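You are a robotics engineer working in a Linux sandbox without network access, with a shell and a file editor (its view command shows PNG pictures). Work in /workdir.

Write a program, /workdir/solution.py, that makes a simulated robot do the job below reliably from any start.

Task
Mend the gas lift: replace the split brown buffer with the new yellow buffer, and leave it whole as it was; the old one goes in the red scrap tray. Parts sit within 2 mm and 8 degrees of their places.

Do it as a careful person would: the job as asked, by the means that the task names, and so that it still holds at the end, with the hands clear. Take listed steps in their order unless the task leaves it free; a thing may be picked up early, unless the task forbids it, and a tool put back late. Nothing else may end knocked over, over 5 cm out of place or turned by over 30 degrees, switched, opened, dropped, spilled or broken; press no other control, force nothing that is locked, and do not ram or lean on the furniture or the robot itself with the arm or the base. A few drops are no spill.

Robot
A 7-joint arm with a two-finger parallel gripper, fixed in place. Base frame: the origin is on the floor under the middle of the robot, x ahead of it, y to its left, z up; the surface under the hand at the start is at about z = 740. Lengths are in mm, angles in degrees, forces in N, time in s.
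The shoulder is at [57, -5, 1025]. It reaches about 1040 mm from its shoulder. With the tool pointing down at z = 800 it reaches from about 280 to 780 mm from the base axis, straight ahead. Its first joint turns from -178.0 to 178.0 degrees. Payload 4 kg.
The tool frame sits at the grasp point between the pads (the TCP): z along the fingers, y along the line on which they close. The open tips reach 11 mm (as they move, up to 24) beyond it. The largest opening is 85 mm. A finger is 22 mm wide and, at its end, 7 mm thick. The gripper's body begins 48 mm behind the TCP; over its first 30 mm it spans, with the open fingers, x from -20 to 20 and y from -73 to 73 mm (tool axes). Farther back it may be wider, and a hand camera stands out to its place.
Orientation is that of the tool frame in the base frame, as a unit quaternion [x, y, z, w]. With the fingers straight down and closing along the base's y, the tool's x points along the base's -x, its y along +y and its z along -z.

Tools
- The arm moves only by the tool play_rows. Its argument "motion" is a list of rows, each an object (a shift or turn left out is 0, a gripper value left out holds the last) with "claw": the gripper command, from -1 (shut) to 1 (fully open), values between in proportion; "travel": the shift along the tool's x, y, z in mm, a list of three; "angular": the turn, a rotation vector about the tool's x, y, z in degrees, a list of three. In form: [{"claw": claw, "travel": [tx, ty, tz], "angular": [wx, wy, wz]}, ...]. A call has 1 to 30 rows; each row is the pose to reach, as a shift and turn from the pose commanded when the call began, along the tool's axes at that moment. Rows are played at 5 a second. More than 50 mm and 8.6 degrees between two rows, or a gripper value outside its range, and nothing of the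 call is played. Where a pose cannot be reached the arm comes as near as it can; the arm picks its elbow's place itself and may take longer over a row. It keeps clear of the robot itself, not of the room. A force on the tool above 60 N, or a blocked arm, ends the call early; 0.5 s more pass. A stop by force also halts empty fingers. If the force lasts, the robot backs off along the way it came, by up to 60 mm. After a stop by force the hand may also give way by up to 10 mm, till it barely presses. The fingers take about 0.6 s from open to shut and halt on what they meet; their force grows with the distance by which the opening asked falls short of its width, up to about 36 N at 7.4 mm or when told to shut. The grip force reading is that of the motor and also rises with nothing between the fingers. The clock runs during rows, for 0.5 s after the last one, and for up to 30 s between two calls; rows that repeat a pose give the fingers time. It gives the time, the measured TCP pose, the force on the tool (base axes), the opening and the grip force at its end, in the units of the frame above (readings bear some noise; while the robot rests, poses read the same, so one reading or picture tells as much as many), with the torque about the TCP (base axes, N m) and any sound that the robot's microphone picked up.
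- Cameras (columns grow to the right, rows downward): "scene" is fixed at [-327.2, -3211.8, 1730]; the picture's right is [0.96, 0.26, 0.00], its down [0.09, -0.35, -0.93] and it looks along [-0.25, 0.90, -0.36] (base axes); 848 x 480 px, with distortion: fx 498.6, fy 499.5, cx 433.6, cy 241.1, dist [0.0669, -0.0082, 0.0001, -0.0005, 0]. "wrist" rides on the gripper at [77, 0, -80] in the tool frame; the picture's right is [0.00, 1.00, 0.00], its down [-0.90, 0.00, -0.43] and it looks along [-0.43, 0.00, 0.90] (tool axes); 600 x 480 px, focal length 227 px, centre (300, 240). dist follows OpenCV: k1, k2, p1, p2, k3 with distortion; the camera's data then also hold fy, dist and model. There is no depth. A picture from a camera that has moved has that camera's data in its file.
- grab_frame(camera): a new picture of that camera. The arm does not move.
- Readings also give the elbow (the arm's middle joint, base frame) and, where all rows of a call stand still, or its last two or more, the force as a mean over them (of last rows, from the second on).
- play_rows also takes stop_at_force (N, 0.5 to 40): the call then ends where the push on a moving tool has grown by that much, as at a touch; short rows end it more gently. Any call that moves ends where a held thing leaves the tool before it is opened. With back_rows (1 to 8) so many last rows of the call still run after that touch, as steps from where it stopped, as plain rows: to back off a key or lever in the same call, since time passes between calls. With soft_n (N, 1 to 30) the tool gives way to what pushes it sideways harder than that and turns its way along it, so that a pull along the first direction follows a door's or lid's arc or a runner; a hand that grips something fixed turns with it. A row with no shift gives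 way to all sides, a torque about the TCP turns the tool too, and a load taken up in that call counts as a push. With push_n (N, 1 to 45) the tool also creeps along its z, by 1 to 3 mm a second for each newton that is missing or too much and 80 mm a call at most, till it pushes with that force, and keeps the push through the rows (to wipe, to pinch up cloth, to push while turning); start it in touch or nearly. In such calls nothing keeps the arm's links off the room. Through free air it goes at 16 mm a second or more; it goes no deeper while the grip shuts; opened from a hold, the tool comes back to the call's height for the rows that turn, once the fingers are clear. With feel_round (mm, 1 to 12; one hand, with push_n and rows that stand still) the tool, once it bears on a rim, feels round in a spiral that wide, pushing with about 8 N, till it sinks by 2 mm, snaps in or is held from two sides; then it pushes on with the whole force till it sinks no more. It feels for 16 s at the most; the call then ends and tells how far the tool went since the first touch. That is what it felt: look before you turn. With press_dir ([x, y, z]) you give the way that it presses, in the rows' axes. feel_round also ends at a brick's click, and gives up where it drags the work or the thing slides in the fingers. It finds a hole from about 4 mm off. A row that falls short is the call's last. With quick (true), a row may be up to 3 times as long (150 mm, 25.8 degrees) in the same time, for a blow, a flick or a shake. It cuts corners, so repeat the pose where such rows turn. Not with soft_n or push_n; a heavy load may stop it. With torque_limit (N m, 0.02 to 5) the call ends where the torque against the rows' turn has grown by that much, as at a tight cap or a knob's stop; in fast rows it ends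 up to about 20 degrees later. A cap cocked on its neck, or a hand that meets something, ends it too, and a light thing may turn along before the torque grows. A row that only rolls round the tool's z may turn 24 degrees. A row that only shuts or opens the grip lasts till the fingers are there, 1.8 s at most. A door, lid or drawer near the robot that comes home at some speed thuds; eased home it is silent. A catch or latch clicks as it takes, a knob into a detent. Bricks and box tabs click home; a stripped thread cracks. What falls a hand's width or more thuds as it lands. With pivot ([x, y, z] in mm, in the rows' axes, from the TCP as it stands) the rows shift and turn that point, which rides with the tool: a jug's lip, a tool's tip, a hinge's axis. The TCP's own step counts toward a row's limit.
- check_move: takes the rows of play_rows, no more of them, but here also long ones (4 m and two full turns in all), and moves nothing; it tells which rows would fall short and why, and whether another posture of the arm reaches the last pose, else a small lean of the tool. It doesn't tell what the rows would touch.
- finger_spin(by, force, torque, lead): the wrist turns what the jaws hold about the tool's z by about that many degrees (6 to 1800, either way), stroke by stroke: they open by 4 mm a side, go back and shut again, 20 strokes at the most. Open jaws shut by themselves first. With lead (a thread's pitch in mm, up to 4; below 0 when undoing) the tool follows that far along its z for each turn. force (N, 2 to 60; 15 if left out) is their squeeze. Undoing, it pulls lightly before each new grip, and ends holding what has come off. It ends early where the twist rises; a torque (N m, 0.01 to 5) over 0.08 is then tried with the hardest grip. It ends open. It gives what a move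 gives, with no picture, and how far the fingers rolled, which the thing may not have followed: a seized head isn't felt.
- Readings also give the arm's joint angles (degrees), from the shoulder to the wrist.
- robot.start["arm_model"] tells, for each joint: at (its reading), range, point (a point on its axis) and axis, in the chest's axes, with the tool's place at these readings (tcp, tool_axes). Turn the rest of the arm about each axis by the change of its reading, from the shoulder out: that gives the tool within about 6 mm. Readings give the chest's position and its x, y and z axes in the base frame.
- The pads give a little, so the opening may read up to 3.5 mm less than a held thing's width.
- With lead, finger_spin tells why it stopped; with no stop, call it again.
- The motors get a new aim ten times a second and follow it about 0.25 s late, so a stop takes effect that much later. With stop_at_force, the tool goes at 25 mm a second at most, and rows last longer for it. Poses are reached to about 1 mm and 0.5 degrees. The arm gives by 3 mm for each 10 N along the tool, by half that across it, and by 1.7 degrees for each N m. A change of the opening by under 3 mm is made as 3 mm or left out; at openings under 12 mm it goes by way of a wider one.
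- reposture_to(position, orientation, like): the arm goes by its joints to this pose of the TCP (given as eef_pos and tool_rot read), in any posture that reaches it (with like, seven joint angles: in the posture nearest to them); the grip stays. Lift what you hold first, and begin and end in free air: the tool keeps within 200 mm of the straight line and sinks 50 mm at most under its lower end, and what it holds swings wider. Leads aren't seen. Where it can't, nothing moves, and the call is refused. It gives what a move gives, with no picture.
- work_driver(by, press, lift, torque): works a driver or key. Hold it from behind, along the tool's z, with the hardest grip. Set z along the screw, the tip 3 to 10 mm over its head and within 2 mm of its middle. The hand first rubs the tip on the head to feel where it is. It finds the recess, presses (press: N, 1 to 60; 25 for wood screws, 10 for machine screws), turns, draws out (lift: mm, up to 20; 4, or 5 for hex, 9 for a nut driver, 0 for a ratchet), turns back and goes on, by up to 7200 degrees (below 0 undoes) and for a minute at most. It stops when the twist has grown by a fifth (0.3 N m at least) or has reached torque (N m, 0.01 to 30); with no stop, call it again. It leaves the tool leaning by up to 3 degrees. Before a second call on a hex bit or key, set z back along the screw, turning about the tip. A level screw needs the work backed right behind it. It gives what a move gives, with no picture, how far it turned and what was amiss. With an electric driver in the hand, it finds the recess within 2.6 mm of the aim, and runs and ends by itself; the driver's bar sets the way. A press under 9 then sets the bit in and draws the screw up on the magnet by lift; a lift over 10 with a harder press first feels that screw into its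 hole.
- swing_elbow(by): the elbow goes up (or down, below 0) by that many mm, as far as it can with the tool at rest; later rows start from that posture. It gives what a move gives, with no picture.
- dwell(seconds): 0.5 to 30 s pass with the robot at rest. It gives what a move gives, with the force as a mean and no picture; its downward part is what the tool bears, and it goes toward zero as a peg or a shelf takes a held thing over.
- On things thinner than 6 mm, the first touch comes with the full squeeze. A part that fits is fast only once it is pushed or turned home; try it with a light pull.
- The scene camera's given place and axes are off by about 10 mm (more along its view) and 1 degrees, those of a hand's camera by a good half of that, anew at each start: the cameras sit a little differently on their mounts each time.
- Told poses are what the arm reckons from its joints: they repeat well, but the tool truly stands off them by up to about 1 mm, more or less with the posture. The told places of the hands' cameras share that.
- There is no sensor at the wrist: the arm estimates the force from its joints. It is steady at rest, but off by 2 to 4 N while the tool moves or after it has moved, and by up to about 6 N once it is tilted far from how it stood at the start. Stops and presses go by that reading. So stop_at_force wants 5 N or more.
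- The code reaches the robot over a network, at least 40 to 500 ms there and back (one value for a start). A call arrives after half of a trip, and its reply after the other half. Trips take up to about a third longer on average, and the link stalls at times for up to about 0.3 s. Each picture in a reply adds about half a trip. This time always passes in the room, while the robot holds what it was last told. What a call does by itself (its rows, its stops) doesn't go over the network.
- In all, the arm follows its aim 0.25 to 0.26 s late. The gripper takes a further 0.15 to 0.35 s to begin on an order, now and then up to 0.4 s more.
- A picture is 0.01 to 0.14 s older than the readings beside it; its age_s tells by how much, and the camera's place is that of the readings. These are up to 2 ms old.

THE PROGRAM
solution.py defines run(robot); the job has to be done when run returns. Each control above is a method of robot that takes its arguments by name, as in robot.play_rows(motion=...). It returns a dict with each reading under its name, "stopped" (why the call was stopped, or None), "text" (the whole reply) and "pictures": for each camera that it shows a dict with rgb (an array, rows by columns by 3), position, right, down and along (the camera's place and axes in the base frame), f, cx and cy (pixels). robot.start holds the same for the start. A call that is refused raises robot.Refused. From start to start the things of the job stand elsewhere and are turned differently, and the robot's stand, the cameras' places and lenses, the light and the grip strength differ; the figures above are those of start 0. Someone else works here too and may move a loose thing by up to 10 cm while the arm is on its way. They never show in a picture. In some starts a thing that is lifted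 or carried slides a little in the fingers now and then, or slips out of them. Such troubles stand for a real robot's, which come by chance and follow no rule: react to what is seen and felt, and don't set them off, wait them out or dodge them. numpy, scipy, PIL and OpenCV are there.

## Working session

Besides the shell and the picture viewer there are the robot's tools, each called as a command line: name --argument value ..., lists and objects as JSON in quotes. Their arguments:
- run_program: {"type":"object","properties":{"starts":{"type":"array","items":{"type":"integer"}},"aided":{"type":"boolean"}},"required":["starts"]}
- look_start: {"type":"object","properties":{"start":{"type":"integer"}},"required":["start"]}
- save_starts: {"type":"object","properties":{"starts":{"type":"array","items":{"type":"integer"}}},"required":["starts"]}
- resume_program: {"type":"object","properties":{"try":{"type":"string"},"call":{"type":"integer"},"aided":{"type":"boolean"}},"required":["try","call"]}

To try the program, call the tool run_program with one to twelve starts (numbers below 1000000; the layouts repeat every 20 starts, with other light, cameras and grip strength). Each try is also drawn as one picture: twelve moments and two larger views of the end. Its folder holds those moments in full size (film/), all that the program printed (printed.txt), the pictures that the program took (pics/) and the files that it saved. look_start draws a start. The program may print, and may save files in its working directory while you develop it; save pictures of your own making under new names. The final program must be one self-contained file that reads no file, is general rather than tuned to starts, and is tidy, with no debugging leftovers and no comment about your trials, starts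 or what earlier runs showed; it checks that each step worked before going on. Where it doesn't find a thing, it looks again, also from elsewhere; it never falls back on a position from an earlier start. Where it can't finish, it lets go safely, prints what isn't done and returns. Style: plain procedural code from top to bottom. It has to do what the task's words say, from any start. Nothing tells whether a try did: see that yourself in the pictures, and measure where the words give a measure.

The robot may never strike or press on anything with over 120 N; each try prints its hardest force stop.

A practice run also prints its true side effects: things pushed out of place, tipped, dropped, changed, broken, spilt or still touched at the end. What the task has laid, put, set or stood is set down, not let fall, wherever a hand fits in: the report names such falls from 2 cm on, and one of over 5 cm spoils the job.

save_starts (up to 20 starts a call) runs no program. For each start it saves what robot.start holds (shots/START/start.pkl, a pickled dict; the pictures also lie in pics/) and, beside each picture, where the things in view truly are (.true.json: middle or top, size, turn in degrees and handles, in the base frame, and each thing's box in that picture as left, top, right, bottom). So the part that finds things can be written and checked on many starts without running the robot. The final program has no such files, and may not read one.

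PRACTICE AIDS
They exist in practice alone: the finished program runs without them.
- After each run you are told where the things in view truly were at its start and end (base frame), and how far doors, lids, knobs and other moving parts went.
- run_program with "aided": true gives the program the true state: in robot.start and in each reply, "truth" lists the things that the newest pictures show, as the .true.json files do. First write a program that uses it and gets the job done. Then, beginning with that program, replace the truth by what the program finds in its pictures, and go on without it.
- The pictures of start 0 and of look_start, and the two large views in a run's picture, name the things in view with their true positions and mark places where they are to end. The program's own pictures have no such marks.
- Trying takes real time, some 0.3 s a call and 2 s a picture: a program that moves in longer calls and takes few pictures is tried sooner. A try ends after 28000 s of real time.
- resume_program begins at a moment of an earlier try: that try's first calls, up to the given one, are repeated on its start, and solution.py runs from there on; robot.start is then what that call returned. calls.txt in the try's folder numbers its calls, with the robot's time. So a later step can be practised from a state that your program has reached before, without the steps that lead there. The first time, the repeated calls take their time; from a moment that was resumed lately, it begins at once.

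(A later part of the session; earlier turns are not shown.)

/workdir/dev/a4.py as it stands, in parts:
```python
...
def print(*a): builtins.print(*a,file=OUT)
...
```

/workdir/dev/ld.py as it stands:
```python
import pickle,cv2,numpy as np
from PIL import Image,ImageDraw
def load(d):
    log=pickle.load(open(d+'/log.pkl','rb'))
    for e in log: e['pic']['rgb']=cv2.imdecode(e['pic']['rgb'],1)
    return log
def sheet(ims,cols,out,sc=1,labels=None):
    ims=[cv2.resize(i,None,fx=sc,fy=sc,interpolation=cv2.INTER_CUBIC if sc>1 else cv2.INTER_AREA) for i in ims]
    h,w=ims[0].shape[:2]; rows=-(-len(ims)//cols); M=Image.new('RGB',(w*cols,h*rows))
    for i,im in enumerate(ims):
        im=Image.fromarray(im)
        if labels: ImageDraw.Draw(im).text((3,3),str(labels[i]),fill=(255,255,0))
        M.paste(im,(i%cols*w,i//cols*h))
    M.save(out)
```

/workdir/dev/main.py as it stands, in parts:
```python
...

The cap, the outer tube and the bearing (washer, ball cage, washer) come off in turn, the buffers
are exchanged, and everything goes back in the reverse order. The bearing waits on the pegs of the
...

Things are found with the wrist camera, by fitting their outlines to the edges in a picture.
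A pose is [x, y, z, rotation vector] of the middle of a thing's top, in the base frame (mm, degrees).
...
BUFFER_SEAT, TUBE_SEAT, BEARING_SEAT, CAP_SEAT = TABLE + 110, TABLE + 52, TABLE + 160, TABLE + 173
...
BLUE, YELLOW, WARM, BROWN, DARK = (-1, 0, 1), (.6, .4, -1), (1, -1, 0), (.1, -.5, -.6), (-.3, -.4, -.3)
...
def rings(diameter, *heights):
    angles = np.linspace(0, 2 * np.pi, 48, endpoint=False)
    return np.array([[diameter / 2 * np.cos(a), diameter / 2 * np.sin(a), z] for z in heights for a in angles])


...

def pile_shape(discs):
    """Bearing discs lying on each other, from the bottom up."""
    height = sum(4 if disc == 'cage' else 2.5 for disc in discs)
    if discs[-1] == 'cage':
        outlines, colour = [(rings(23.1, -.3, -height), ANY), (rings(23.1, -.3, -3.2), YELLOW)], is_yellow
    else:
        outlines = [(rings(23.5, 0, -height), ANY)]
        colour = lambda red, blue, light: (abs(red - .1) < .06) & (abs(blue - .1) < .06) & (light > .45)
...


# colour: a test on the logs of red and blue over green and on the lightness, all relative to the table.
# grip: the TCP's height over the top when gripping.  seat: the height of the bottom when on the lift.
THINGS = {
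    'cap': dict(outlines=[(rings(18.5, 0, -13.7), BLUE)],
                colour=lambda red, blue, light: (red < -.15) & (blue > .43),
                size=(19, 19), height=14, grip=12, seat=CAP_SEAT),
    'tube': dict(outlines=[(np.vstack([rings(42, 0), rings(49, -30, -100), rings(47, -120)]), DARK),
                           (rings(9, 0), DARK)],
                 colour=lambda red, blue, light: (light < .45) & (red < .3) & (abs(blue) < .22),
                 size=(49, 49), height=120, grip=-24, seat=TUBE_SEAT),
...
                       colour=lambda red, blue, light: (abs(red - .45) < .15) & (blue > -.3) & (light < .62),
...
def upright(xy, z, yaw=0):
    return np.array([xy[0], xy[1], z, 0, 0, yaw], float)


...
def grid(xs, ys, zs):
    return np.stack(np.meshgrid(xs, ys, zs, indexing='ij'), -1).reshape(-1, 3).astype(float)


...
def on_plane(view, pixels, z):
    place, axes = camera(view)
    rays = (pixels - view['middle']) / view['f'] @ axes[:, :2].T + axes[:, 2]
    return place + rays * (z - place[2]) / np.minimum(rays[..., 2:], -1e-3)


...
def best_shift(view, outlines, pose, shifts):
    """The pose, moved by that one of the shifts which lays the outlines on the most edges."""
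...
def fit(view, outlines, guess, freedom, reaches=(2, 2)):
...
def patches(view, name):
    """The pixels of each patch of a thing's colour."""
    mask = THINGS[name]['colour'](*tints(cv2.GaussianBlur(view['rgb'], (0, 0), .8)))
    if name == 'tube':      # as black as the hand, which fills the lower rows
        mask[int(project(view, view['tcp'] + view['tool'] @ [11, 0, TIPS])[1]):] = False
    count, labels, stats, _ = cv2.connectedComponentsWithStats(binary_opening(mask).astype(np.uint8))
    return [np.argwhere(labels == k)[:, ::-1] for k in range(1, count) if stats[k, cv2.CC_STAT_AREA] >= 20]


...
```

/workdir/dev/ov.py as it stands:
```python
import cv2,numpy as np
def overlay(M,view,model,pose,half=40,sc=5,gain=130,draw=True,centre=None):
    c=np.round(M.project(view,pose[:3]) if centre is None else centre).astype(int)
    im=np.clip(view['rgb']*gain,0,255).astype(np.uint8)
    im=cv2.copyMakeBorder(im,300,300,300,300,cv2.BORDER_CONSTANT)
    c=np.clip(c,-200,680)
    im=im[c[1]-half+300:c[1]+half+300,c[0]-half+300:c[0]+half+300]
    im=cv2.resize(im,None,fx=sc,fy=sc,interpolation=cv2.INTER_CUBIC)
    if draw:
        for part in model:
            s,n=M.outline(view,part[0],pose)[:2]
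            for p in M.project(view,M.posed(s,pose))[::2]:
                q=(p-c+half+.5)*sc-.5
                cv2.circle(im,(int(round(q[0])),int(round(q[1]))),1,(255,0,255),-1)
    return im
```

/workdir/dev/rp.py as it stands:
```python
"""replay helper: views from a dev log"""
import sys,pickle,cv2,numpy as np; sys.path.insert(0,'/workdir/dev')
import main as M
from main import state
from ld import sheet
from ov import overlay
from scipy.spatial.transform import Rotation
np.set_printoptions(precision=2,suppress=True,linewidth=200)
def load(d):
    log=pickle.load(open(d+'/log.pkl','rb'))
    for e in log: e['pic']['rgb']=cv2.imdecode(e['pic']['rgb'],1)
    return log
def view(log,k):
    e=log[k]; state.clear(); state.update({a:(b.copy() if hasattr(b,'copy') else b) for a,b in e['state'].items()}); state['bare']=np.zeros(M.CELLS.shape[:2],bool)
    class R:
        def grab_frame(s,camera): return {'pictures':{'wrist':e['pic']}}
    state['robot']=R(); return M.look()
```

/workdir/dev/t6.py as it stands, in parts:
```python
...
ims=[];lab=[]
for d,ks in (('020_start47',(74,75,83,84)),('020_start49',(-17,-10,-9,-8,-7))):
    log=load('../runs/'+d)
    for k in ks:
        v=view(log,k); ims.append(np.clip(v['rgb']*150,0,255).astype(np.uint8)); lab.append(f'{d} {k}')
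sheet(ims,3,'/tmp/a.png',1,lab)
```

```bash
cd /workdir/dev; python - <<'E'
s=open('main.py').read()
def rep(a,b,n=1):
    global s
    assert s.count(a)==n,(a,s.count(a))
    s=s.replace(a,b)
rep('''def pile_shape(discs):''','''def is_black(red, blue, light):
    return (light < .45) & (red < .3) & (abs(blue) < .22)


def pile_shape(discs):''')
rep('''# colour: a test''','''TUBE = np.vstack([rings(42, 0), rings(49, -30, -100), rings(47, -120)])
LYING_TUBE = TUBE[:, [0, 2, 1]] * (1, -1, 1) - (0, 60, 24.5)    # the closed end is towards -y

# colour: a test''')
rep('''    'tube': dict(outlines=[(np.vstack([rings(42, 0), rings(49, -30, -100), rings(47, -120)]), DARK),
                           (rings(9, 0), DARK)],
                 colour=lambda red, blue, light: (light < .45) & (red < .3) & (abs(blue) < .22),
                 size=(49, 49), height=120, grip=-24, seat=TUBE_SEAT),
''','''    'tube': dict(outlines=[(TUBE, DARK), (rings(9, 0), DARK)], colour=is_black,
                 size=(49, 49), height=120, grip=-24, seat=TUBE_SEAT),
    'fallen tube': dict(outlines=[(LYING_TUBE, DARK)], colour=is_black, size=(49, 120), height=49, grip=-10),
''')
rep("    if name == 'tube':      # as black as the hand, which fills the lower rows","    if THINGS[name]['colour'] is is_black:      # so is the hand, which fills the lower rows")
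open('main.py','w').write(s)
E
cat > t7.py <<'E'
from rp import *
ims=[];lab=[]
def tr(e,name):
    return [o for o in (e['truth'] or []) if o['name']==name]
for d,k0 in (('020_start47',75),('020_start49',77)):
    log=load('../runs/'+d)
    for k in range(k0,len(log)):
        e=log[k]; t=tr(e,'outer tube')
        if not t: continue
        v=view(log,k); th=M.THINGS['fallen tube']; res=[]
        for px in M.patches(v,'fallen tube'):
            pts=M.on_plane(v,px,765)[:,:2]; mid,sides,ang=cv2.minAreaRect(pts.astype(np.float32))
            if not .3<sides[0]*sides[1]/(49*120)<4: continue
            for flip in (0,180):
                g=M.upright(mid,789,(ang+90*(sides[0]>sides[1])+90)%180-90+flip)
                sp=np.linspace(-16,16,13); g=M.best_shift(v,th['outlines'],g,M.grid(sp,sp,[0]))
                p,m=M.fit(v,th['outlines'],g,[5,5,3,0,0,5],(5,3,2))
                res.append((m,p,np.round(sides)))
        res.sort(key=lambda r:-r[0])
        print(d,k,v['tcp'].round(),t[0]['centre'],[(round(m,2),p[[0,1,2,5]].round().tolist(),sd.tolist()) for m,p,sd in res[:2]])
        if res and res[0][0]>.3 and len(ims)<12: ims.append(overlay(M,v,th['outlines'],res[0][1],75,3,170)); lab.append(f'{d} {k}')
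sheet(ims,4,'/tmp/a.png',1,lab)
E
python t7.py
```

```text
020_start47 75 [555. 154. 960.] [395.0, 371.0, 765.0] [(np.float64(0.24), [190.0, 129.0, 788.0, 0.0], [161.0, 101.0]), (np.float64(0.24), [777.0, 244.0, 789.0, 92.0], [40.0, 48.0])]
020_start47 76 [555. 154. 975.] [395.0, 371.0, 765.0] [(np.float64(0.22), [774.0, 246.0, 789.0, 89.0], [39.0, 46.0]), (np.float64(0.19), [779.0, 246.0, 794.0, 271.0], [39.0, 46.0])]
020_start47 77 [ 556.   64. 1071.] [395.0, 371.0, 765.0] []
020_start47 78 [ 557.  -37. 1071.] [395.0, 371.0, 765.0] []
020_start47 79 [ 560.  -60. 1071.] [395.0, 371.0, 765.0] []
020_start47 80 [ 560.   60. 1071.] [395.0, 371.0, 765.0] []
020_start47 81 [ 561.  179. 1070.] [395.0, 371.0, 765.0] [(np.float64(0.2), [397.0, 366.0, 779.0, 36.0], [50.0, 112.0]), (np.float64(0.12), [395.0, 370.0, 780.0, 217.0], [50.0, 112.0])]
020_start47 82 [ 540.  300. 1070.] [395.0, 371.0, 765.0] [(np.float64(0.92), [385.0, 375.0, 770.0, 216.0], [59.0, 122.0]), (np.float64(0.8), [383.0, 375.0, 765.0, 37.0], [59.0, 122.0])]
020_start47 83 [ 420.  420. 1070.] [395.0, 371.0, 765.0] [(np.float64(0.94), [393.0, 369.0, 773.0, 216.0], [49.0, 123.0]), (np.float64(0.91), [393.0, 368.0, 774.0, 36.0], [49.0, 123.0])]
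020_start47 84 [ 420.  201. 1071.] [395.0, 371.0, 765.0] [(np.float64(0.74), [391.0, 382.0, 773.0, 217.0], [49.0, 121.0]), (np.float64(0.57), [391.0, 382.0, 774.0, 35.0], [49.0, 121.0])]
020_start47 85 [ 420.  -20. 1071.] [395.0, 371.0, 765.0] []
020_start47 86 [ 420. -240. 1072.] [395.0, 371.0, 765.0] []
020_start47 87 [ 620. -280. 1072.] [395.0, 371.0, 765.0] []
020_start47 88 [ 700. -121. 1071.] [395.0, 371.0, 765.0] []
020_start47 89 [ 700.   60. 1070.] [395.0, 371.0, 765.0] [(np.float64(0.25), [193.0, -6.0, 790.0, 180.0], [178.0, 54.0]), (np.float64(0.19), [194.0, -21.0, 791.0, 0.0], [178.0, 54.0])]
020_start49 77 [419. 380. 974.] [531.0, 405.0, 772.0] [(np.float64(0.88), [534.0, 403.0, 789.0, 101.0], [137.0, 78.0]), (np.float64(0.87), [534.0, 402.0, 787.0, -79.0], [137.0, 78.0])]
020_start49 78 [ 419.  290. 1070.] [531.0, 405.0, 772.0] [(np.float64(0.87), [534.0, 405.0, 787.0, 103.0], [135.0, 58.0]), (np.float64(0.81), [535.0, 405.0, 782.0, -77.0], [135.0, 58.0])]
020_start49 79 [ 421.  191. 1070.] [531.0, 405.0, 772.0] [(np.float64(0.49), [537.0, 410.0, 779.0, 103.0], [132.0, 60.0]), (np.float64(0.35), [538.0, 411.0, 773.0, -82.0], [132.0, 60.0])]
020_start49 80 [ 559.  -60. 1069.] [531.0, 405.0, 772.0] []
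020_start49 81 [ 561.   60. 1071.] [531.0, 405.0, 772.0] []
020_start49 82 [ 560.  180. 1071.] [531.0, 405.0, 772.0] [(np.float64(0.26), [529.0, 405.0, 788.0, 98.0], [128.0, 48.0]), (np.float64(0.26), [529.0, 405.0, 788.0, -82.0], [128.0, 48.0])]
020_start49 83 [ 540.  300. 1071.] [531.0, 405.0, 772.0] [(np.float64(0.9), [528.0, 404.0, 785.0, -77.0], [124.0, 49.0]), (np.float64(0.87), [528.0, 404.0, 785.0, 103.0], [124.0, 49.0])]
020_start49 84 [ 421.  420. 1072.] [531.0, 405.0, 772.0] [(np.float64(0.93), [533.0, 401.0, 786.0, 100.0], [127.0, 72.0]), (np.float64(0.84), [533.0, 400.0, 784.0, -79.0], [127.0, 72.0])]
020_start49 85 [ 419.  200. 1071.] [531.0, 405.0, 772.0] [(np.float64(0.61), [536.0, 407.0, 789.0, 105.0], [133.0, 67.0]), (np.float64(0.5), [536.0, 406.0, 792.0, -75.0], [133.0, 67.0])]
020_start49 86 [ 420.  -19. 1070.] [531.0, 405.0, 772.0] []
020_start49 87 [ 419. -240. 1068.] [531.0, 405.0, 772.0] []
020_start49 88 [ 620. -280. 1070.] [531.0, 405.0, 772.0] [(np.float64(0.1), [238.0, -81.0, 789.0, 150.0], [111.0, 58.0]), (np.float64(0.04), [261.0, -91.0, 790.0, -28.0], [111.0, 58.0])]
020_start49 89 [ 701. -120. 1072.] [531.0, 405.0, 772.0] []
020_start49 90 [ 700.   59. 1073.] [531.0, 405.0, 772.0] [(np.float64(0.24), [235.0, 6.0, 790.0, 174.0], [233.0, 80.0]), (np.float64(0.19), [232.0, 14.0, 789.0, -6.0], [233.0, 80.0])]
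```

View /tmp/a.png

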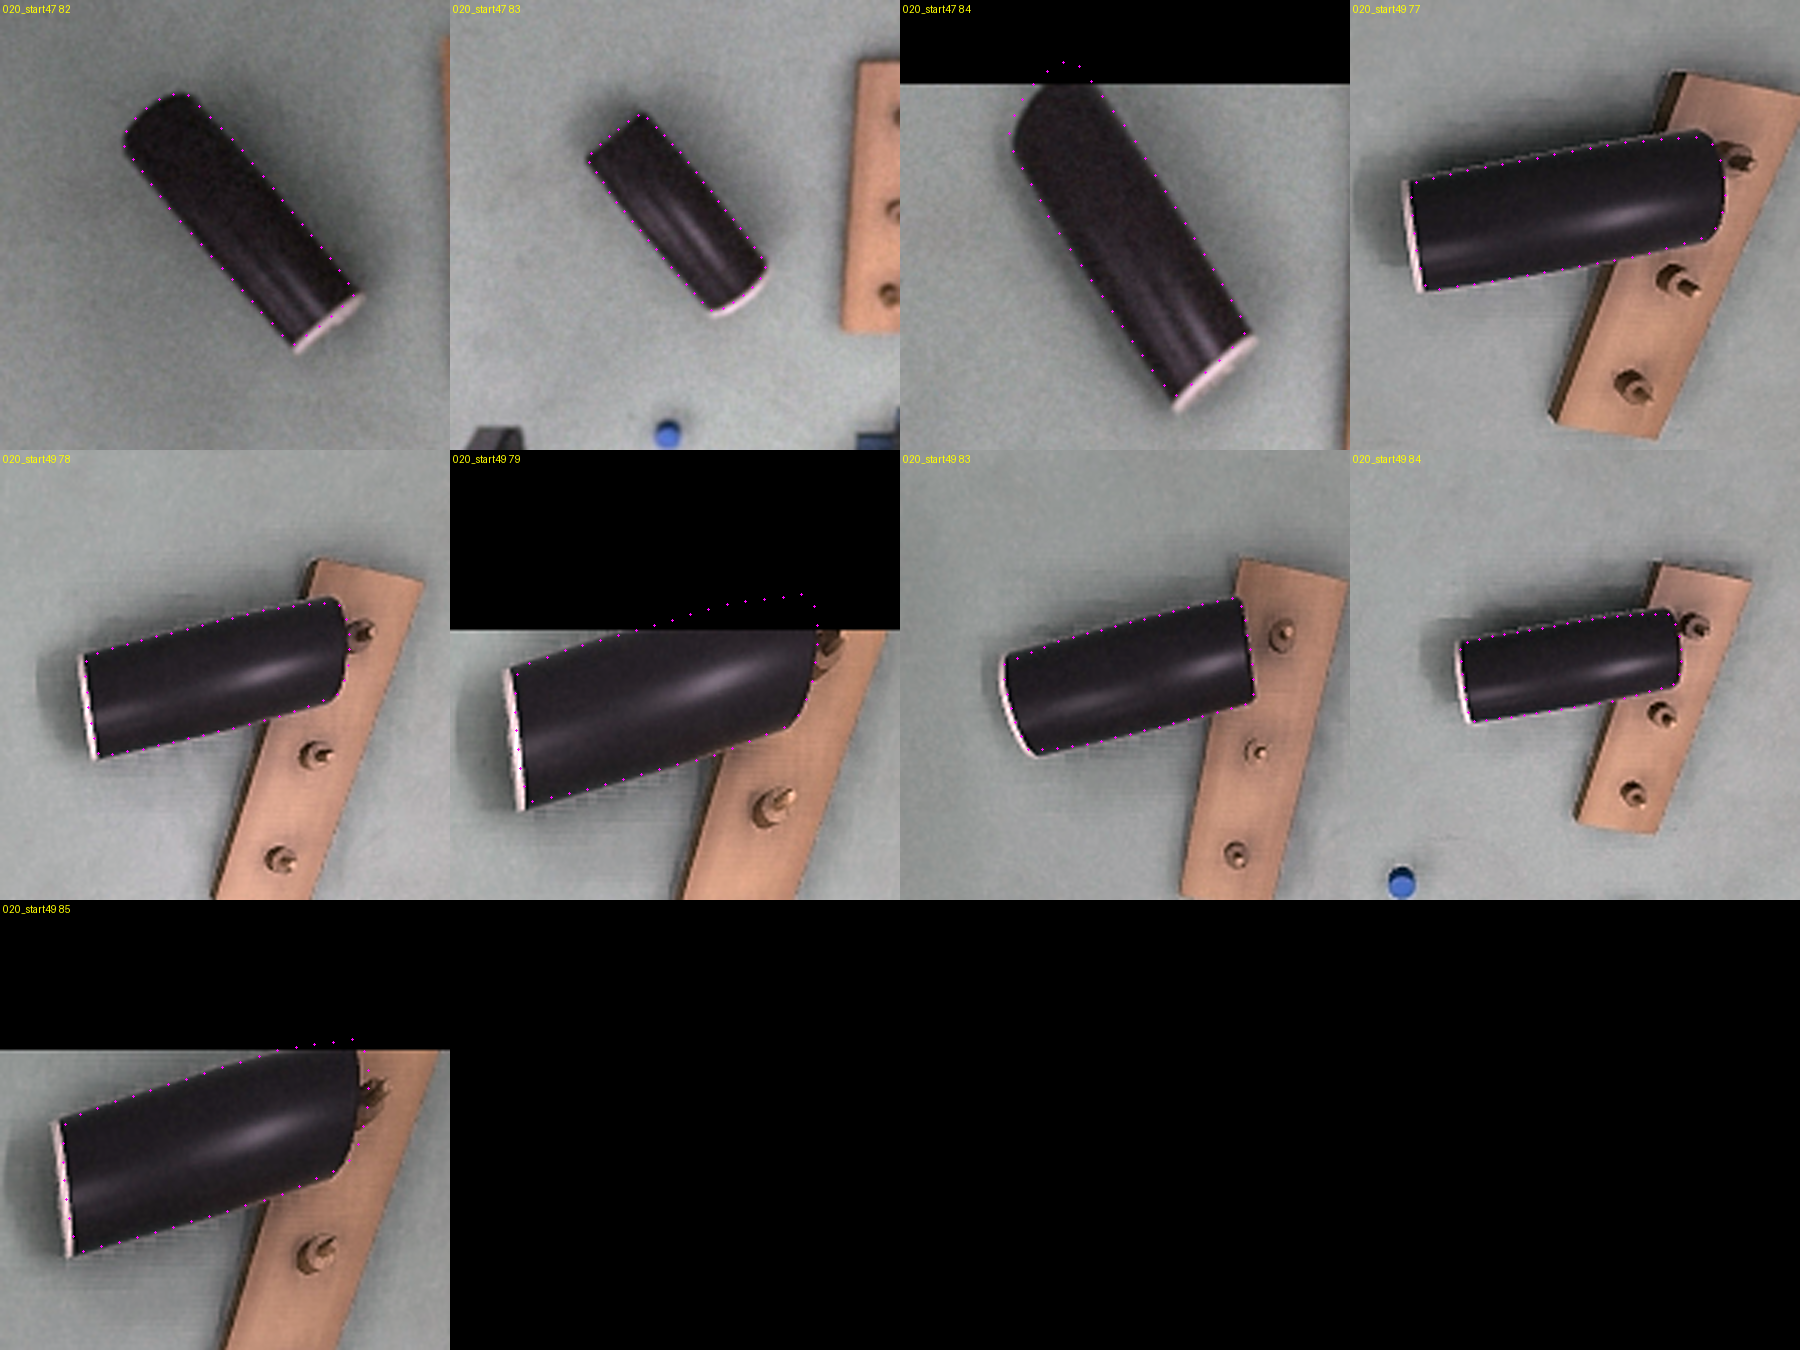

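```bash
cd /workdir && wc -l dev/main.py && sed -n 1,480p dev/main.py
```

```text
913 dev/main.py
"""Mends the gas lift: swaps the split brown buffer for the yellow one and puts the lift together again.

The cap, the outer tube and the bearing (washer, ball cage, washer) come off in turn, the buffers
are exchanged, and everything goes back in the reverse order. The bearing waits on the pegs of the
parking board, the cap and the tube on free table.

Things are found with the wrist camera, by fitting their outlines to the edges in a picture.
A pose is [x, y, z, rotation vector] of the middle of a thing's top, in the base frame (mm, degrees).
"""
import cv2
import numpy as np
from scipy.ndimage import binary_opening, map_coordinates
from scipy.optimize import least_squares
from scipy.spatial.transform import Rotation

# Heights
TABLE = 740
BUFFER_SEAT, TUBE_SEAT, BEARING_SEAT, CAP_SEAT = TABLE + 110, TABLE + 52, TABLE + 160, TABLE + 173
PIN_TIP = TABLE + 184
BOARD_TOP, PEG_SEAT, PEG_TIP = TABLE + 14, TABLE + 26, TABLE + 38
TRAY_FLOOR = TABLE + 4
CRUISE = TABLE + 235    # the hand passes over the lift
HIGH = TABLE + 330      # the hand passes over everything on the table

# The arm and the hand
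SHOULDER = np.array([60., 0, 1025])
REACH = 728             # from the shoulder to the wrist
WRIST = 309.5           # from the wrist to the TCP
TIPS = 24               # from the TCP to the fingertips
DOWN = np.diag([-1., 1, -1])
HOME_YAW = -90          # keeps the last joint in the middle of its range
HAND = np.array([[x, side * y, -back] for side in (-1, 1) for back, xs, ys in (
    (-TIPS, (-11, 0, 11), (20, 30)), (10, (-15, 0, 15), (25, 40, 55)), (48, (-20, 0, 20), (0, 25, 50, 73)),
    (60, (40, 60, 80, 100), (0, 22, 45)), (78, (-45, -30), (0, 25))) for x in xs for y in ys], float)

# Places to look from, and the table as a grid
LOOKOUTS = [(560, -60), (560, 60), (560, 180), (540, 300)]
MORE_LOOKOUTS = [(420, 420), (420, 200), (420, -20), (420, -240), (620, -280), (700, -120), (700, 60)]
CELLS = np.stack(np.meshgrid(np.arange(200., 1100, 10), np.arange(-500., 700, 10), indexing='ij'), -1)

# How the colour changes from outside to inside an outline; ANY takes every change
BLUE, YELLOW, WARM, BROWN, DARK = (-1, 0, 1), (.6, .4, -1), (1, -1, 0), (.1, -.5, -.6), (-.3, -.4, -.3)
ANY = None

PEGS = (0, 55, -55)     # along the board; from over the first two, the camera sees the board's end
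BEARING = ('washer', 'cage', 'washer')
PILES = [BEARING[:1], BEARING[:2], BEARING, BEARING[1:2], BEARING[1:]]

state = {}


class Setback(Exception):
    """A step went wrong in a way that another attempt may put right."""


class Unfinished(Exception):
    """The job cannot go on."""


# ---------------------------------------------------------------- shapes

def rings(diameter, *heights):
    angles = np.linspace(0, 2 * np.pi, 48, endpoint=False)
    return np.array([[diameter / 2 * np.cos(a), diameter / 2 * np.sin(a), z] for z in heights for a in angles])


def corners(length, width, *heights):
    return np.array([[x * length / 2, y * width / 2, z] for x in (-1, 1) for y in (-1, 1) for z in heights])


def is_yellow(red, blue, light):
    return (red > .12) & (blue < -.45)


def is_black(red, blue, light):
    return (light < .45) & (red < .3) & (abs(blue) < .22)


def pile_shape(discs):
    """Bearing discs lying on each other, from the bottom up."""
    height = sum(4 if disc == 'cage' else 2.5 for disc in discs)
    if discs[-1] == 'cage':
        outlines, colour = [(rings(23.1, -.3, -height), ANY), (rings(23.1, -.3, -3.2), YELLOW)], is_yellow
    else:
        outlines = [(rings(23.5, 0, -height), ANY)]
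        colour = lambda red, blue, light: (abs(red - .1) < .06) & (abs(blue - .1) < .06) & (light > .45)
    return dict(outlines=outlines, colour=colour, size=(24, 24), height=height, grip=16 - height, seat=BEARING_SEAT)


TUBE = np.vstack([rings(42, 0), rings(49, -30, -100), rings(47, -120)])
LYING_TUBE = TUBE[:, [0, 2, 1]] * (1, -1, 1) - (0, 60, 24.5)    # the closed end is towards -y

# colour: a test on the logs of red and blue over green and on the lightness, all relative to the table.
# grip: the TCP's height over the top when gripping.  seat: the height of the bottom when on the lift.
THINGS = {
    'cap': dict(outlines=[(rings(18.5, 0, -13.7), BLUE)],
                colour=lambda red, blue, light: (red < -.15) & (blue > .43),
                size=(19, 19), height=14, grip=12, seat=CAP_SEAT),
    'tube': dict(outlines=[(TUBE, DARK), (rings(9, 0), DARK)], colour=is_black,
                 size=(49, 49), height=120, grip=-24, seat=TUBE_SEAT),
    'fallen tube': dict(outlines=[(LYING_TUBE, DARK)], colour=is_black, size=(49, 120), height=49, grip=-10),
    'old buffer': dict(outlines=[(rings(23.2, -1, -21), BROWN), (rings(12.8, -1), DARK)],
                       colour=lambda red, blue, light: (abs(red - .45) < .15) & (blue > -.3) & (light < .62),
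                       size=(24, 24), height=22, grip=7, seat=BUFFER_SEAT),
    'new buffer': dict(outlines=[(rings(23.4, -1, -21), YELLOW), (rings(12.8, -1), DARK)], colour=is_yellow,
                       size=(24, 24), height=22, grip=7, seat=BUFFER_SEAT),
    'board': dict(outlines=[(corners(56, 170, 0), WARM)],
                  colour=lambda red, blue, light: (abs(red - .32) < .14) & (abs(blue + .2) < .13) & (light > .35),
                  size=(56, 170), height=14),
    'tray': dict(outlines=[(np.vstack([corners(100, 130, 0), corners(92, 122, -35)]), WARM)],
                 colour=lambda red, blue, light: red > .6,
                 size=(100, 130), height=35),
    **{discs: pile_shape(discs) for discs in PILES},
}


def turn(rotation_vector):
    return Rotation.from_rotvec(rotation_vector, degrees=True).as_matrix()


def turn_between(axes, other):
    return Rotation.from_matrix(axes.T @ other).as_rotvec(degrees=True)


def upright(xy, z, yaw=0):
    return np.array([xy[0], xy[1], z, 0, 0, yaw], float)


def posed(points, pose):
    return np.asarray(points, float) @ turn(pose[3:]).T + pose[:3]


def gap(a, b):
    """Level distance."""
    return np.linalg.norm(np.asarray(a)[..., :2] - np.asarray(b)[..., :2], axis=-1)


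def covers(pose, size, xy, margin=0):
    local = (np.asarray(xy)[..., :2] - pose[:2]) @ turn(pose[3:])[:2, :2]
    return np.all(np.abs(local) <= np.array(size) / 2 + margin, axis=-1)


def grid(xs, ys, zs):
    return np.stack(np.meshgrid(xs, ys, zs, indexing='ij'), -1).reshape(-1, 3).astype(float)


# ---------------------------------------------------------------- pictures

def camera(view, mount=None):
    """The camera's place and axes, corrected for how it sits on its mount."""
    mount = state['mount'] if mount is None else mount
    return view['place'] + view['axes'] @ mount[:3], view['axes'] @ turn(mount[3:6])


def project(view, points, mount=None):
    place, axes = camera(view, mount)
    local = (points - place) @ axes
    return view['f'] * local[..., :2] / np.maximum(local[..., 2:], 1) + view['middle']


def on_plane(view, pixels, z):
    place, axes = camera(view)
    rays = (pixels - view['middle']) / view['f'] @ axes[:, :2].T + axes[:, 2]
    return place + rays * (z - place[2]) / np.minimum(rays[..., 2:], -1e-3)


def in_picture(view, pixels):
    return np.all((pixels > 3) & (pixels < np.array(view['rgb'].shape[1::-1]) - 4), axis=-1)


def colours_at(view, pixels):
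    where = [pixels[..., 1], pixels[..., 0]]
    return np.stack([map_coordinates(view['rgb'][..., k], where, order=1, mode='nearest') for k in range(3)], -1)


def tints(rgb):
    rgb = rgb + .03
    return np.log(rgb[..., 0] / rgb[..., 1]), np.log(rgb[..., 2] / rgb[..., 1]), rgb.mean(-1)


def look():
    """Takes a wrist picture, with colours relative to the table's."""
    picture = state['robot'].grab_frame(camera='wrist')['pictures']['wrist']
    rgb = picture['rgb'].astype(np.float32)
    if 'table colour' not in state:
        rows, columns = rgb.shape[:2]
        state['table colour'] = np.median(rgb[:rows // 2, columns // 4:-columns // 4], axis=(0, 1))
    axes = np.array([picture['right'], picture['down'], picture['along']], float).T
    view = dict(rgb=rgb / state['table colour'], f=picture['f'], middle=np.array([picture['cx'], picture['cy']]),
                place=np.array(picture['position'], float), axes=Rotation.from_matrix(axes).as_matrix(),
                tcp=state['tcp'], tool=state['axes'])
    if 'tcp from camera' in state:
        state['tcp'] = view['tcp'] = view['place'] + view['axes'] @ state['tcp from camera']
        note_table(view)
    return view


def note_table(view):
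    """Marks the cells where the picture shows bare table."""
    pixels = project(view, np.dstack([CELLS, np.full(CELLS.shape[:2], TABLE)]))
    red, blue, light = tints(colours_at(view, pixels))
    state['bare'] |= in_picture(view, pixels) & (abs(red + blue) < .09) & (abs(red - blue) < .09) & (light > .5)


def outline(view, points, pose):
    """Points along a convex shape's outline as the camera sees it, and their normals in the picture."""
    pixels = project(view, posed(points, pose))
    hull = cv2.convexHull(pixels.astype(np.float32), returnPoints=False).ravel()
    hull = np.append(hull, hull[0])
    sides = np.diff(pixels[hull], axis=0)
    lengths = np.linalg.norm(sides, axis=1) + 1e-9
    run = np.append(0, np.cumsum(lengths))
    along = (np.arange(90) + .5) / 90 * run[-1]
    side = np.searchsorted(run, along) - 1
    share = ((along - run[side]) / lengths[side])[:, None]
    samples = points[hull[side]] * (1 - share) + points[hull[side + 1]] * share
    return samples, sides[side, ::-1] * [1, -1] / lengths[side, None]


def contrast(view, pixels, normals, change, light_axes):
    inner, outer = colours_at(view, pixels - normals), colours_at(view, pixels + normals)
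    step = (inner - outer) / (np.mean(inner + outer, light_axes, keepdims=True) / 2 + .35)
    return np.linalg.norm(step, axis=-1) / 1.7 if change is ANY else step @ change


def edges_near(view, outlines, pose, reach):
    """For each outline point the best edge within reach pixels, and a weight for how clear it is."""
    offsets = np.arange(-reach, reach + .1, .25)
    columns = []
    for points, change in outlines:
        samples, normals = outline(view, points, pose)
        pixels = project(view, posed(samples, pose))
        strength = contrast(view, pixels[:, None] + offsets[:, None] * normals[:, None], normals[:, None],
                            change, (1, 2))
        peak = np.argmax(strength * np.exp(-(offsets / reach) ** 2 / 2), axis=1)
        best = strength[np.arange(len(peak)), peak]
        crest = (abs(offsets - offsets[peak, None]) <= 1.5) * np.maximum(strength - .7 * best[:, None], 1e-9)
        edges = pixels + normals * (crest @ offsets / crest.sum(1))[:, None]
        weights = np.clip(best / .15, 0, 1) * (abs(offsets[peak]) < reach - .2) * in_picture(view, pixels)
        columns.append((samples, normals, edges, weights))
    return [np.concatenate(column) for column in zip(*columns)]


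def misfit(view, seen, pose, mount=None):
    samples, normals, edges, _ = seen
    return np.sum((project(view, posed(samples, pose), mount) - edges) * normals, axis=1)


def best_shift(view, outlines, pose, shifts):
    """The pose, moved by that one of the shifts which lays the outlines on the most edges."""
    score = 0
    for points, change in outlines:
        samples, normals = outline(view, points, pose)
        pixels = project(view, posed(samples, pose) + shifts[:, None])
        score = score + np.tanh(contrast(view, pixels, normals, change, -1) / .2).mean(1)
    return pose + np.append(shifts[np.argmax(score)], [0, 0, 0])


def fit(view, outlines, guess, freedom, reaches=(2, 2)):
    """Refines a pose. freedom: how far each of its six values may be off. Also gives how well it matches.

    The match is the share of the outline that lies on edges, or less if these all run one way.
    """
    pose, freedom = guess.copy(), np.array(freedom, float)
    free = freedom > 0
    for reach in reaches:
        seen = edges_near(view, outlines, pose, reach)

        def residuals(values):
            pose[free] = values
            return np.append(misfit(view, seen, pose) * seen[3], (values - guess[free]) / freedom[free] / 2)

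        pose[free] = least_squares(residuals, pose[free], loss='cauchy', f_scale=reach / 5, max_nfev=15).x
    normals, matching = seen[1], seen[3] * (abs(misfit(view, seen, pose)) < .8)
    weakest = np.linalg.eigvalsh(normals.T * matching @ normals / len(normals))[0]
    return pose, min(matching.mean(), 8 * weakest)


def patches(view, name):
    """The pixels of each patch of a thing's colour."""
    mask = THINGS[name]['colour'](*tints(cv2.GaussianBlur(view['rgb'], (0, 0), .8)))
    if THINGS[name]['colour'] is is_black:      # so is the hand, which fills the lower rows
        mask[int(project(view, view['tcp'] + view['tool'] @ [11, 0, TIPS])[1]):] = False
    count, labels, stats, _ = cv2.connectedComponentsWithStats(binary_opening(mask).astype(np.uint8))
    return [np.argwhere(labels == k)[:, ::-1] for k in range(1, count) if stats[k, cv2.CC_STAT_AREA] >= 20]


def sightings(view, name, top):
    """Poses and match of all that looks like the thing, if its top is at this height."""
    thing, found = THINGS[name], []
    is_box = name in ('board', 'tray')
    for pixels in patches(view, name):
        points = on_plane(view, pixels, top - min(thing['height'] / 4, 20))[:, :2]
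        middle, sides, angle = cv2.minAreaRect(points.astype(np.float32))
        if not .3 < sides[0] * sides[1] / np.prod(thing['size']) < 4:
            continue
        guess = upright(middle, top, is_box * ((angle + 90 * (sides[0] > sides[1]) + 90) % 180 - 90))
        span = np.linspace(-1, 1, 13) * min(thing['size'][0] / 3, 16)
        guess = best_shift(view, thing['outlines'], guess, grid(span, span, [0]))
        if is_box:      # a part of its length may be out of sight
            guess = fit(view, thing['outlines'], guess, [5, 5, 0, 0, 0, 5], (5,))[0]
            guess = best_shift(view, thing['outlines'], guess, grid([0], np.arange(-60, 61), [0]) @ turn(guess[3:]).T)
        found.append(fit(view, thing['outlines'], guess, [5, 5, 0, 0, 0, 5 * is_box], (5, 3, 2)))
    return found


def support(name, xy):
    """The height at which a thing stands if it is at this place."""
    if name not in ('board', 'tray'):
        if gap(xy, state['lift']) < 20:
            return THINGS[name]['seat']
        for base, height in (('board', BOARD_TOP), ('tray', TRAY_FLOOR)):
            if base in state['at'] and covers(state['at'][base], THINGS[base]['size'], xy):
                return height
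    return TABLE


def on_lift(view, name):
    """The pose of the cap, tube or a buffer if it is seated on the lift, else None."""
    thing = THINGS[name]
    seated = upright(state['lift'], thing['seat'] + thing['height'])
    pose, match = fit(view, thing['outlines'][:1], seated, [1, 0, 3, 0, 0, 0], (3, 2))
    face = posed(rings(.72 * thing['size'][0], 0), pose)
    coloured = np.mean(thing['colour'](*tints(colours_at(view, project(view, face)))))
    return pose if match > .3 and coloured > .3 and abs(pose[2] - seated[2]) < 3.5 else None


def recognise(view, name):
    """Looks for a loose thing in a picture and notes its pose. Tells whether it is there."""
    thing, last = THINGS[name], state['at'].get(name)
    found = []
    if last is not None and name in ('board', 'tray'):
        found = [fit(view, thing['outlines'], last, [5, 5, 0, 0, 0, 3], (4, 2.5, 2))]
    if not found or found[0][1] < .5:
        found = [(pose, match) for base in (TABLE, BOARD_TOP)
                 for pose, match in sightings(view, name, base + thing['height'])
                 if abs(support(name, pose) - base) < 5]
    found = [(match, pose) for pose, match in found if match >= .5]
    if found:
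        state['at'][name] = max(found, key=lambda entry: entry[0])[1]
    return bool(found)


def pile_at(view, xy, seat, play, expected):
    """Which discs lie on the pin or a peg (with this much play round it), and their pose."""
    best, best_match, best_pose = (), .5, None
    span = np.linspace(-play, play, 7)
    for discs in PILES:
        outlines = THINGS[discs]['outlines']
        guess = best_shift(view, outlines, upright(xy, seat + THINGS[discs]['height']), grid(span, span, [0]))
        pose, match = fit(view, outlines, guess, [play, play, 0, 0, 0, 0])
        brass = np.mean(tints(colours_at(view, project(view, posed(rings(21, 0)[:25], pose))))[1]) < -.28
        match += .1 * (discs == expected)
        if brass == (discs[-1] == 'cage') and gap(pose, xy) < play + .7 and match > best_match:
            best, best_match, best_pose = discs, match, pose
    return best, best_pose


def held_pose(view):
    """Where the held part is now. It is measured afresh if it has slid in the fingers."""
    outlines = THINGS[state['held']]['outlines']
    if state['held'] == ('washer',):
        bore = rings(8.5, 0)
        bore[:, 2] = 2 * bore[:, 1] / 8.5 - 1
        outlines = outlines + [(bore, ANY)]
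    expected = np.append(state['tcp'] + state['axes'] @ state['grasp'], [0, 0, 0])
    pose, match = fit(view, outlines, expected, [1, 1, 0, 0, 0, 0], (3, 2))
    if match < .4 or abs(pose[1] - expected[1]) > .7:
        guess = best_shift(view, outlines, expected, grid([0], np.arange(-3, 3.1, 1), np.arange(-14, 30, .5)))
        slid, slid_match = fit(view, outlines, guess, [1, 2, 8, 0, 0, 0], (3, 2, 2))
        pose = slid if slid_match > .45 else expected
    state['grasp'] = state['axes'].T @ (pose[:3] - state['tcp'])
    return pose


# ---------------------------------------------------------------- motion

def attitude(position, yaw):
    """The tool's axes: pointing down, and leaning outward only as far as the reach demands."""
    axes = turn([0, 0, yaw]) @ DOWN @ state['tilt']
    hinge = np.array([position[1], -position[0], 0]) / np.hypot(position[0], position[1])
    leans = np.arange(45., -1, -1)
    stretch = np.linalg.norm(position - WRIST * turn(leans[:, None] * hinge) @ axes[:, 2] - SHOULDER, axis=1)
    return turn(np.interp(REACH, stretch, leans) * hinge) @ axes


def play(rows, axes, **options):
    """Plays rows that end with these tool axes, and checks that the held part is still there."""
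    reply = state['robot'].play_rows(motion=rows, **options)
    state['tcp'], state['width'] = np.array(reply['eef_pos'], float), reply['gripper_width']
    measured = Rotation.from_quat(reply['tool_rot']).as_matrix()
    state['axes'] = axes if np.linalg.norm(turn_between(axes, measured)) < 1.5 else measured
    if state['held'] and (state['width'] < THINGS[state['held']]['size'][0] - 6
                          or 'left the tool' in (reply['stopped'] or '')):
        name, state['held'] = state['held'], None
        state['at'][name] = upright(state['tcp'], TABLE + THINGS[name]['height'])
        raise Setback(f'{name} slipped out of the fingers')
    if reply['stopped'] and not options:
        raise Unfinished(f"the arm was stopped: {reply['stopped']}")
    return reply


def move(xy=None, z=None, yaw=None, opening=None, pace=None, force=None):
    """Goes straight to a place: smoothly, or at pace mm a row. With force, tells whether a touch stopped it."""
    start = state['tcp']
    goal = np.append(start[:2] if xy is None else xy[:2], start[2] if z is None else z)
    start_yaw, yaw = state['yaw'], state['yaw'] if yaw is None else yaw
    residue = turn_between(attitude(start, start_yaw), state['axes'])

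    def pose_at(share):
        position = start + share * (goal - start)
        return position, attitude(position, start_yaw + share * (yaw - start_yaw)) @ turn(residue * (1 - share))

    shares = np.linspace(0, 1, 25)
    path = [pose_at(share) for share in shares]
    effort = np.cumsum([0] + [max(np.linalg.norm(b[0] - a[0]) / (pace or 30),
                                  np.linalg.norm(turn_between(a[1], b[1])) / 4.5, 1e-6)
                              for a, b in zip(path, path[1:])])
    steps = np.linspace(0, 1, int(effort[-1]) + 2)
    steps = steps if pace else (1 - np.cos(np.pi * steps)) / 2
    path = [pose_at(share) for share in np.interp(steps * effort[-1], effort, shares)]
    claw = {} if opening is None else {'claw': opening / 42.5 - 1}
    options = {'stop_at_force': force} if force else {}
    state['yaw'] = yaw
    for first in range(0, len(path) - 1, 24):
        (origin, axes), stretch = path[first], path[first + 1:first + 25]
        rows = [dict(travel=(axes.T @ (position - origin)).tolist(), angular=turn_between(axes, tool).tolist(), **claw)
                for position, tool in stretch]
        if play(rows, stretch[-1][1], **options)['stopped']:
            return True
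    return False


def set_fingers(opening):
    play([{'claw': opening / 42.5 - 1}], state['axes'])


def hang():
    """How far the fingers or the held part reach below the TCP."""
    if not state['held']:
        return TIPS
    return max(TIPS, THINGS[state['held']]['height'] - (state['axes'] @ state['grasp'])[2])


def travel(xy, z=CRUISE, yaw=HOME_YAW, opening=None):
    """Goes up, across and down."""
    if state['tcp'][2] < z - 3:
        move(z=z)
    move(xy, max(z, state['tcp'][2]), yaw, opening)
    if state['tcp'][2] > z + 3:
        move(z=z)


def carry(xy, yaw=HOME_YAW):
    """Takes the held part across, just over what stands near the way."""
    way = np.linspace(state['tcp'][:2], xy[:2], 30)
    tall = [(state['lift'], PIN_TIP)] + [(pose, pose[2]) for pose in state['at'].values()]
    top = max([PEG_TIP] + [z for place, z in tall if gap(way, place).min() < 130])
    travel(xy, top + 16 + hang(), yaw)


def obstacles(but=None):
    """[x, y, top] of the taken cells. What is neither bare table nor a known thing counts as tall."""
    known = [(upright(state['lift'], TUBE_SEAT), (100, 100)), (upright(state['lift'], PIN_TIP), (30, 30))]
    known += [(pose, THINGS[name]['size']) for name, pose in state['at'].items()]
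    unknown = ~state['bare']
    tops = np.zeros(unknown.shape)
    for pose, size in known:
        unknown &= ~covers(pose, size, CELLS, 30)
        if pose is not state['at'].get(but):
            tops = np.maximum(tops, covers(pose, size, CELLS, 3) * pose[2])
    tops[binary_opening(unknown)] = HIGH
    return np.column_stack([CELLS[tops > 0], tops[tops > 0]])


def clear_yaw(tcp, but=None):
    """The yaw that keeps the hand and its camera clearest of everything when the TCP is here."""
    bearing = np.degrees(np.arctan2(tcp[1], tcp[0]))
    if attitude(tcp, HOME_YAW)[2, 2] > -np.cos(np.radians(8)):
        return bearing - 180
```

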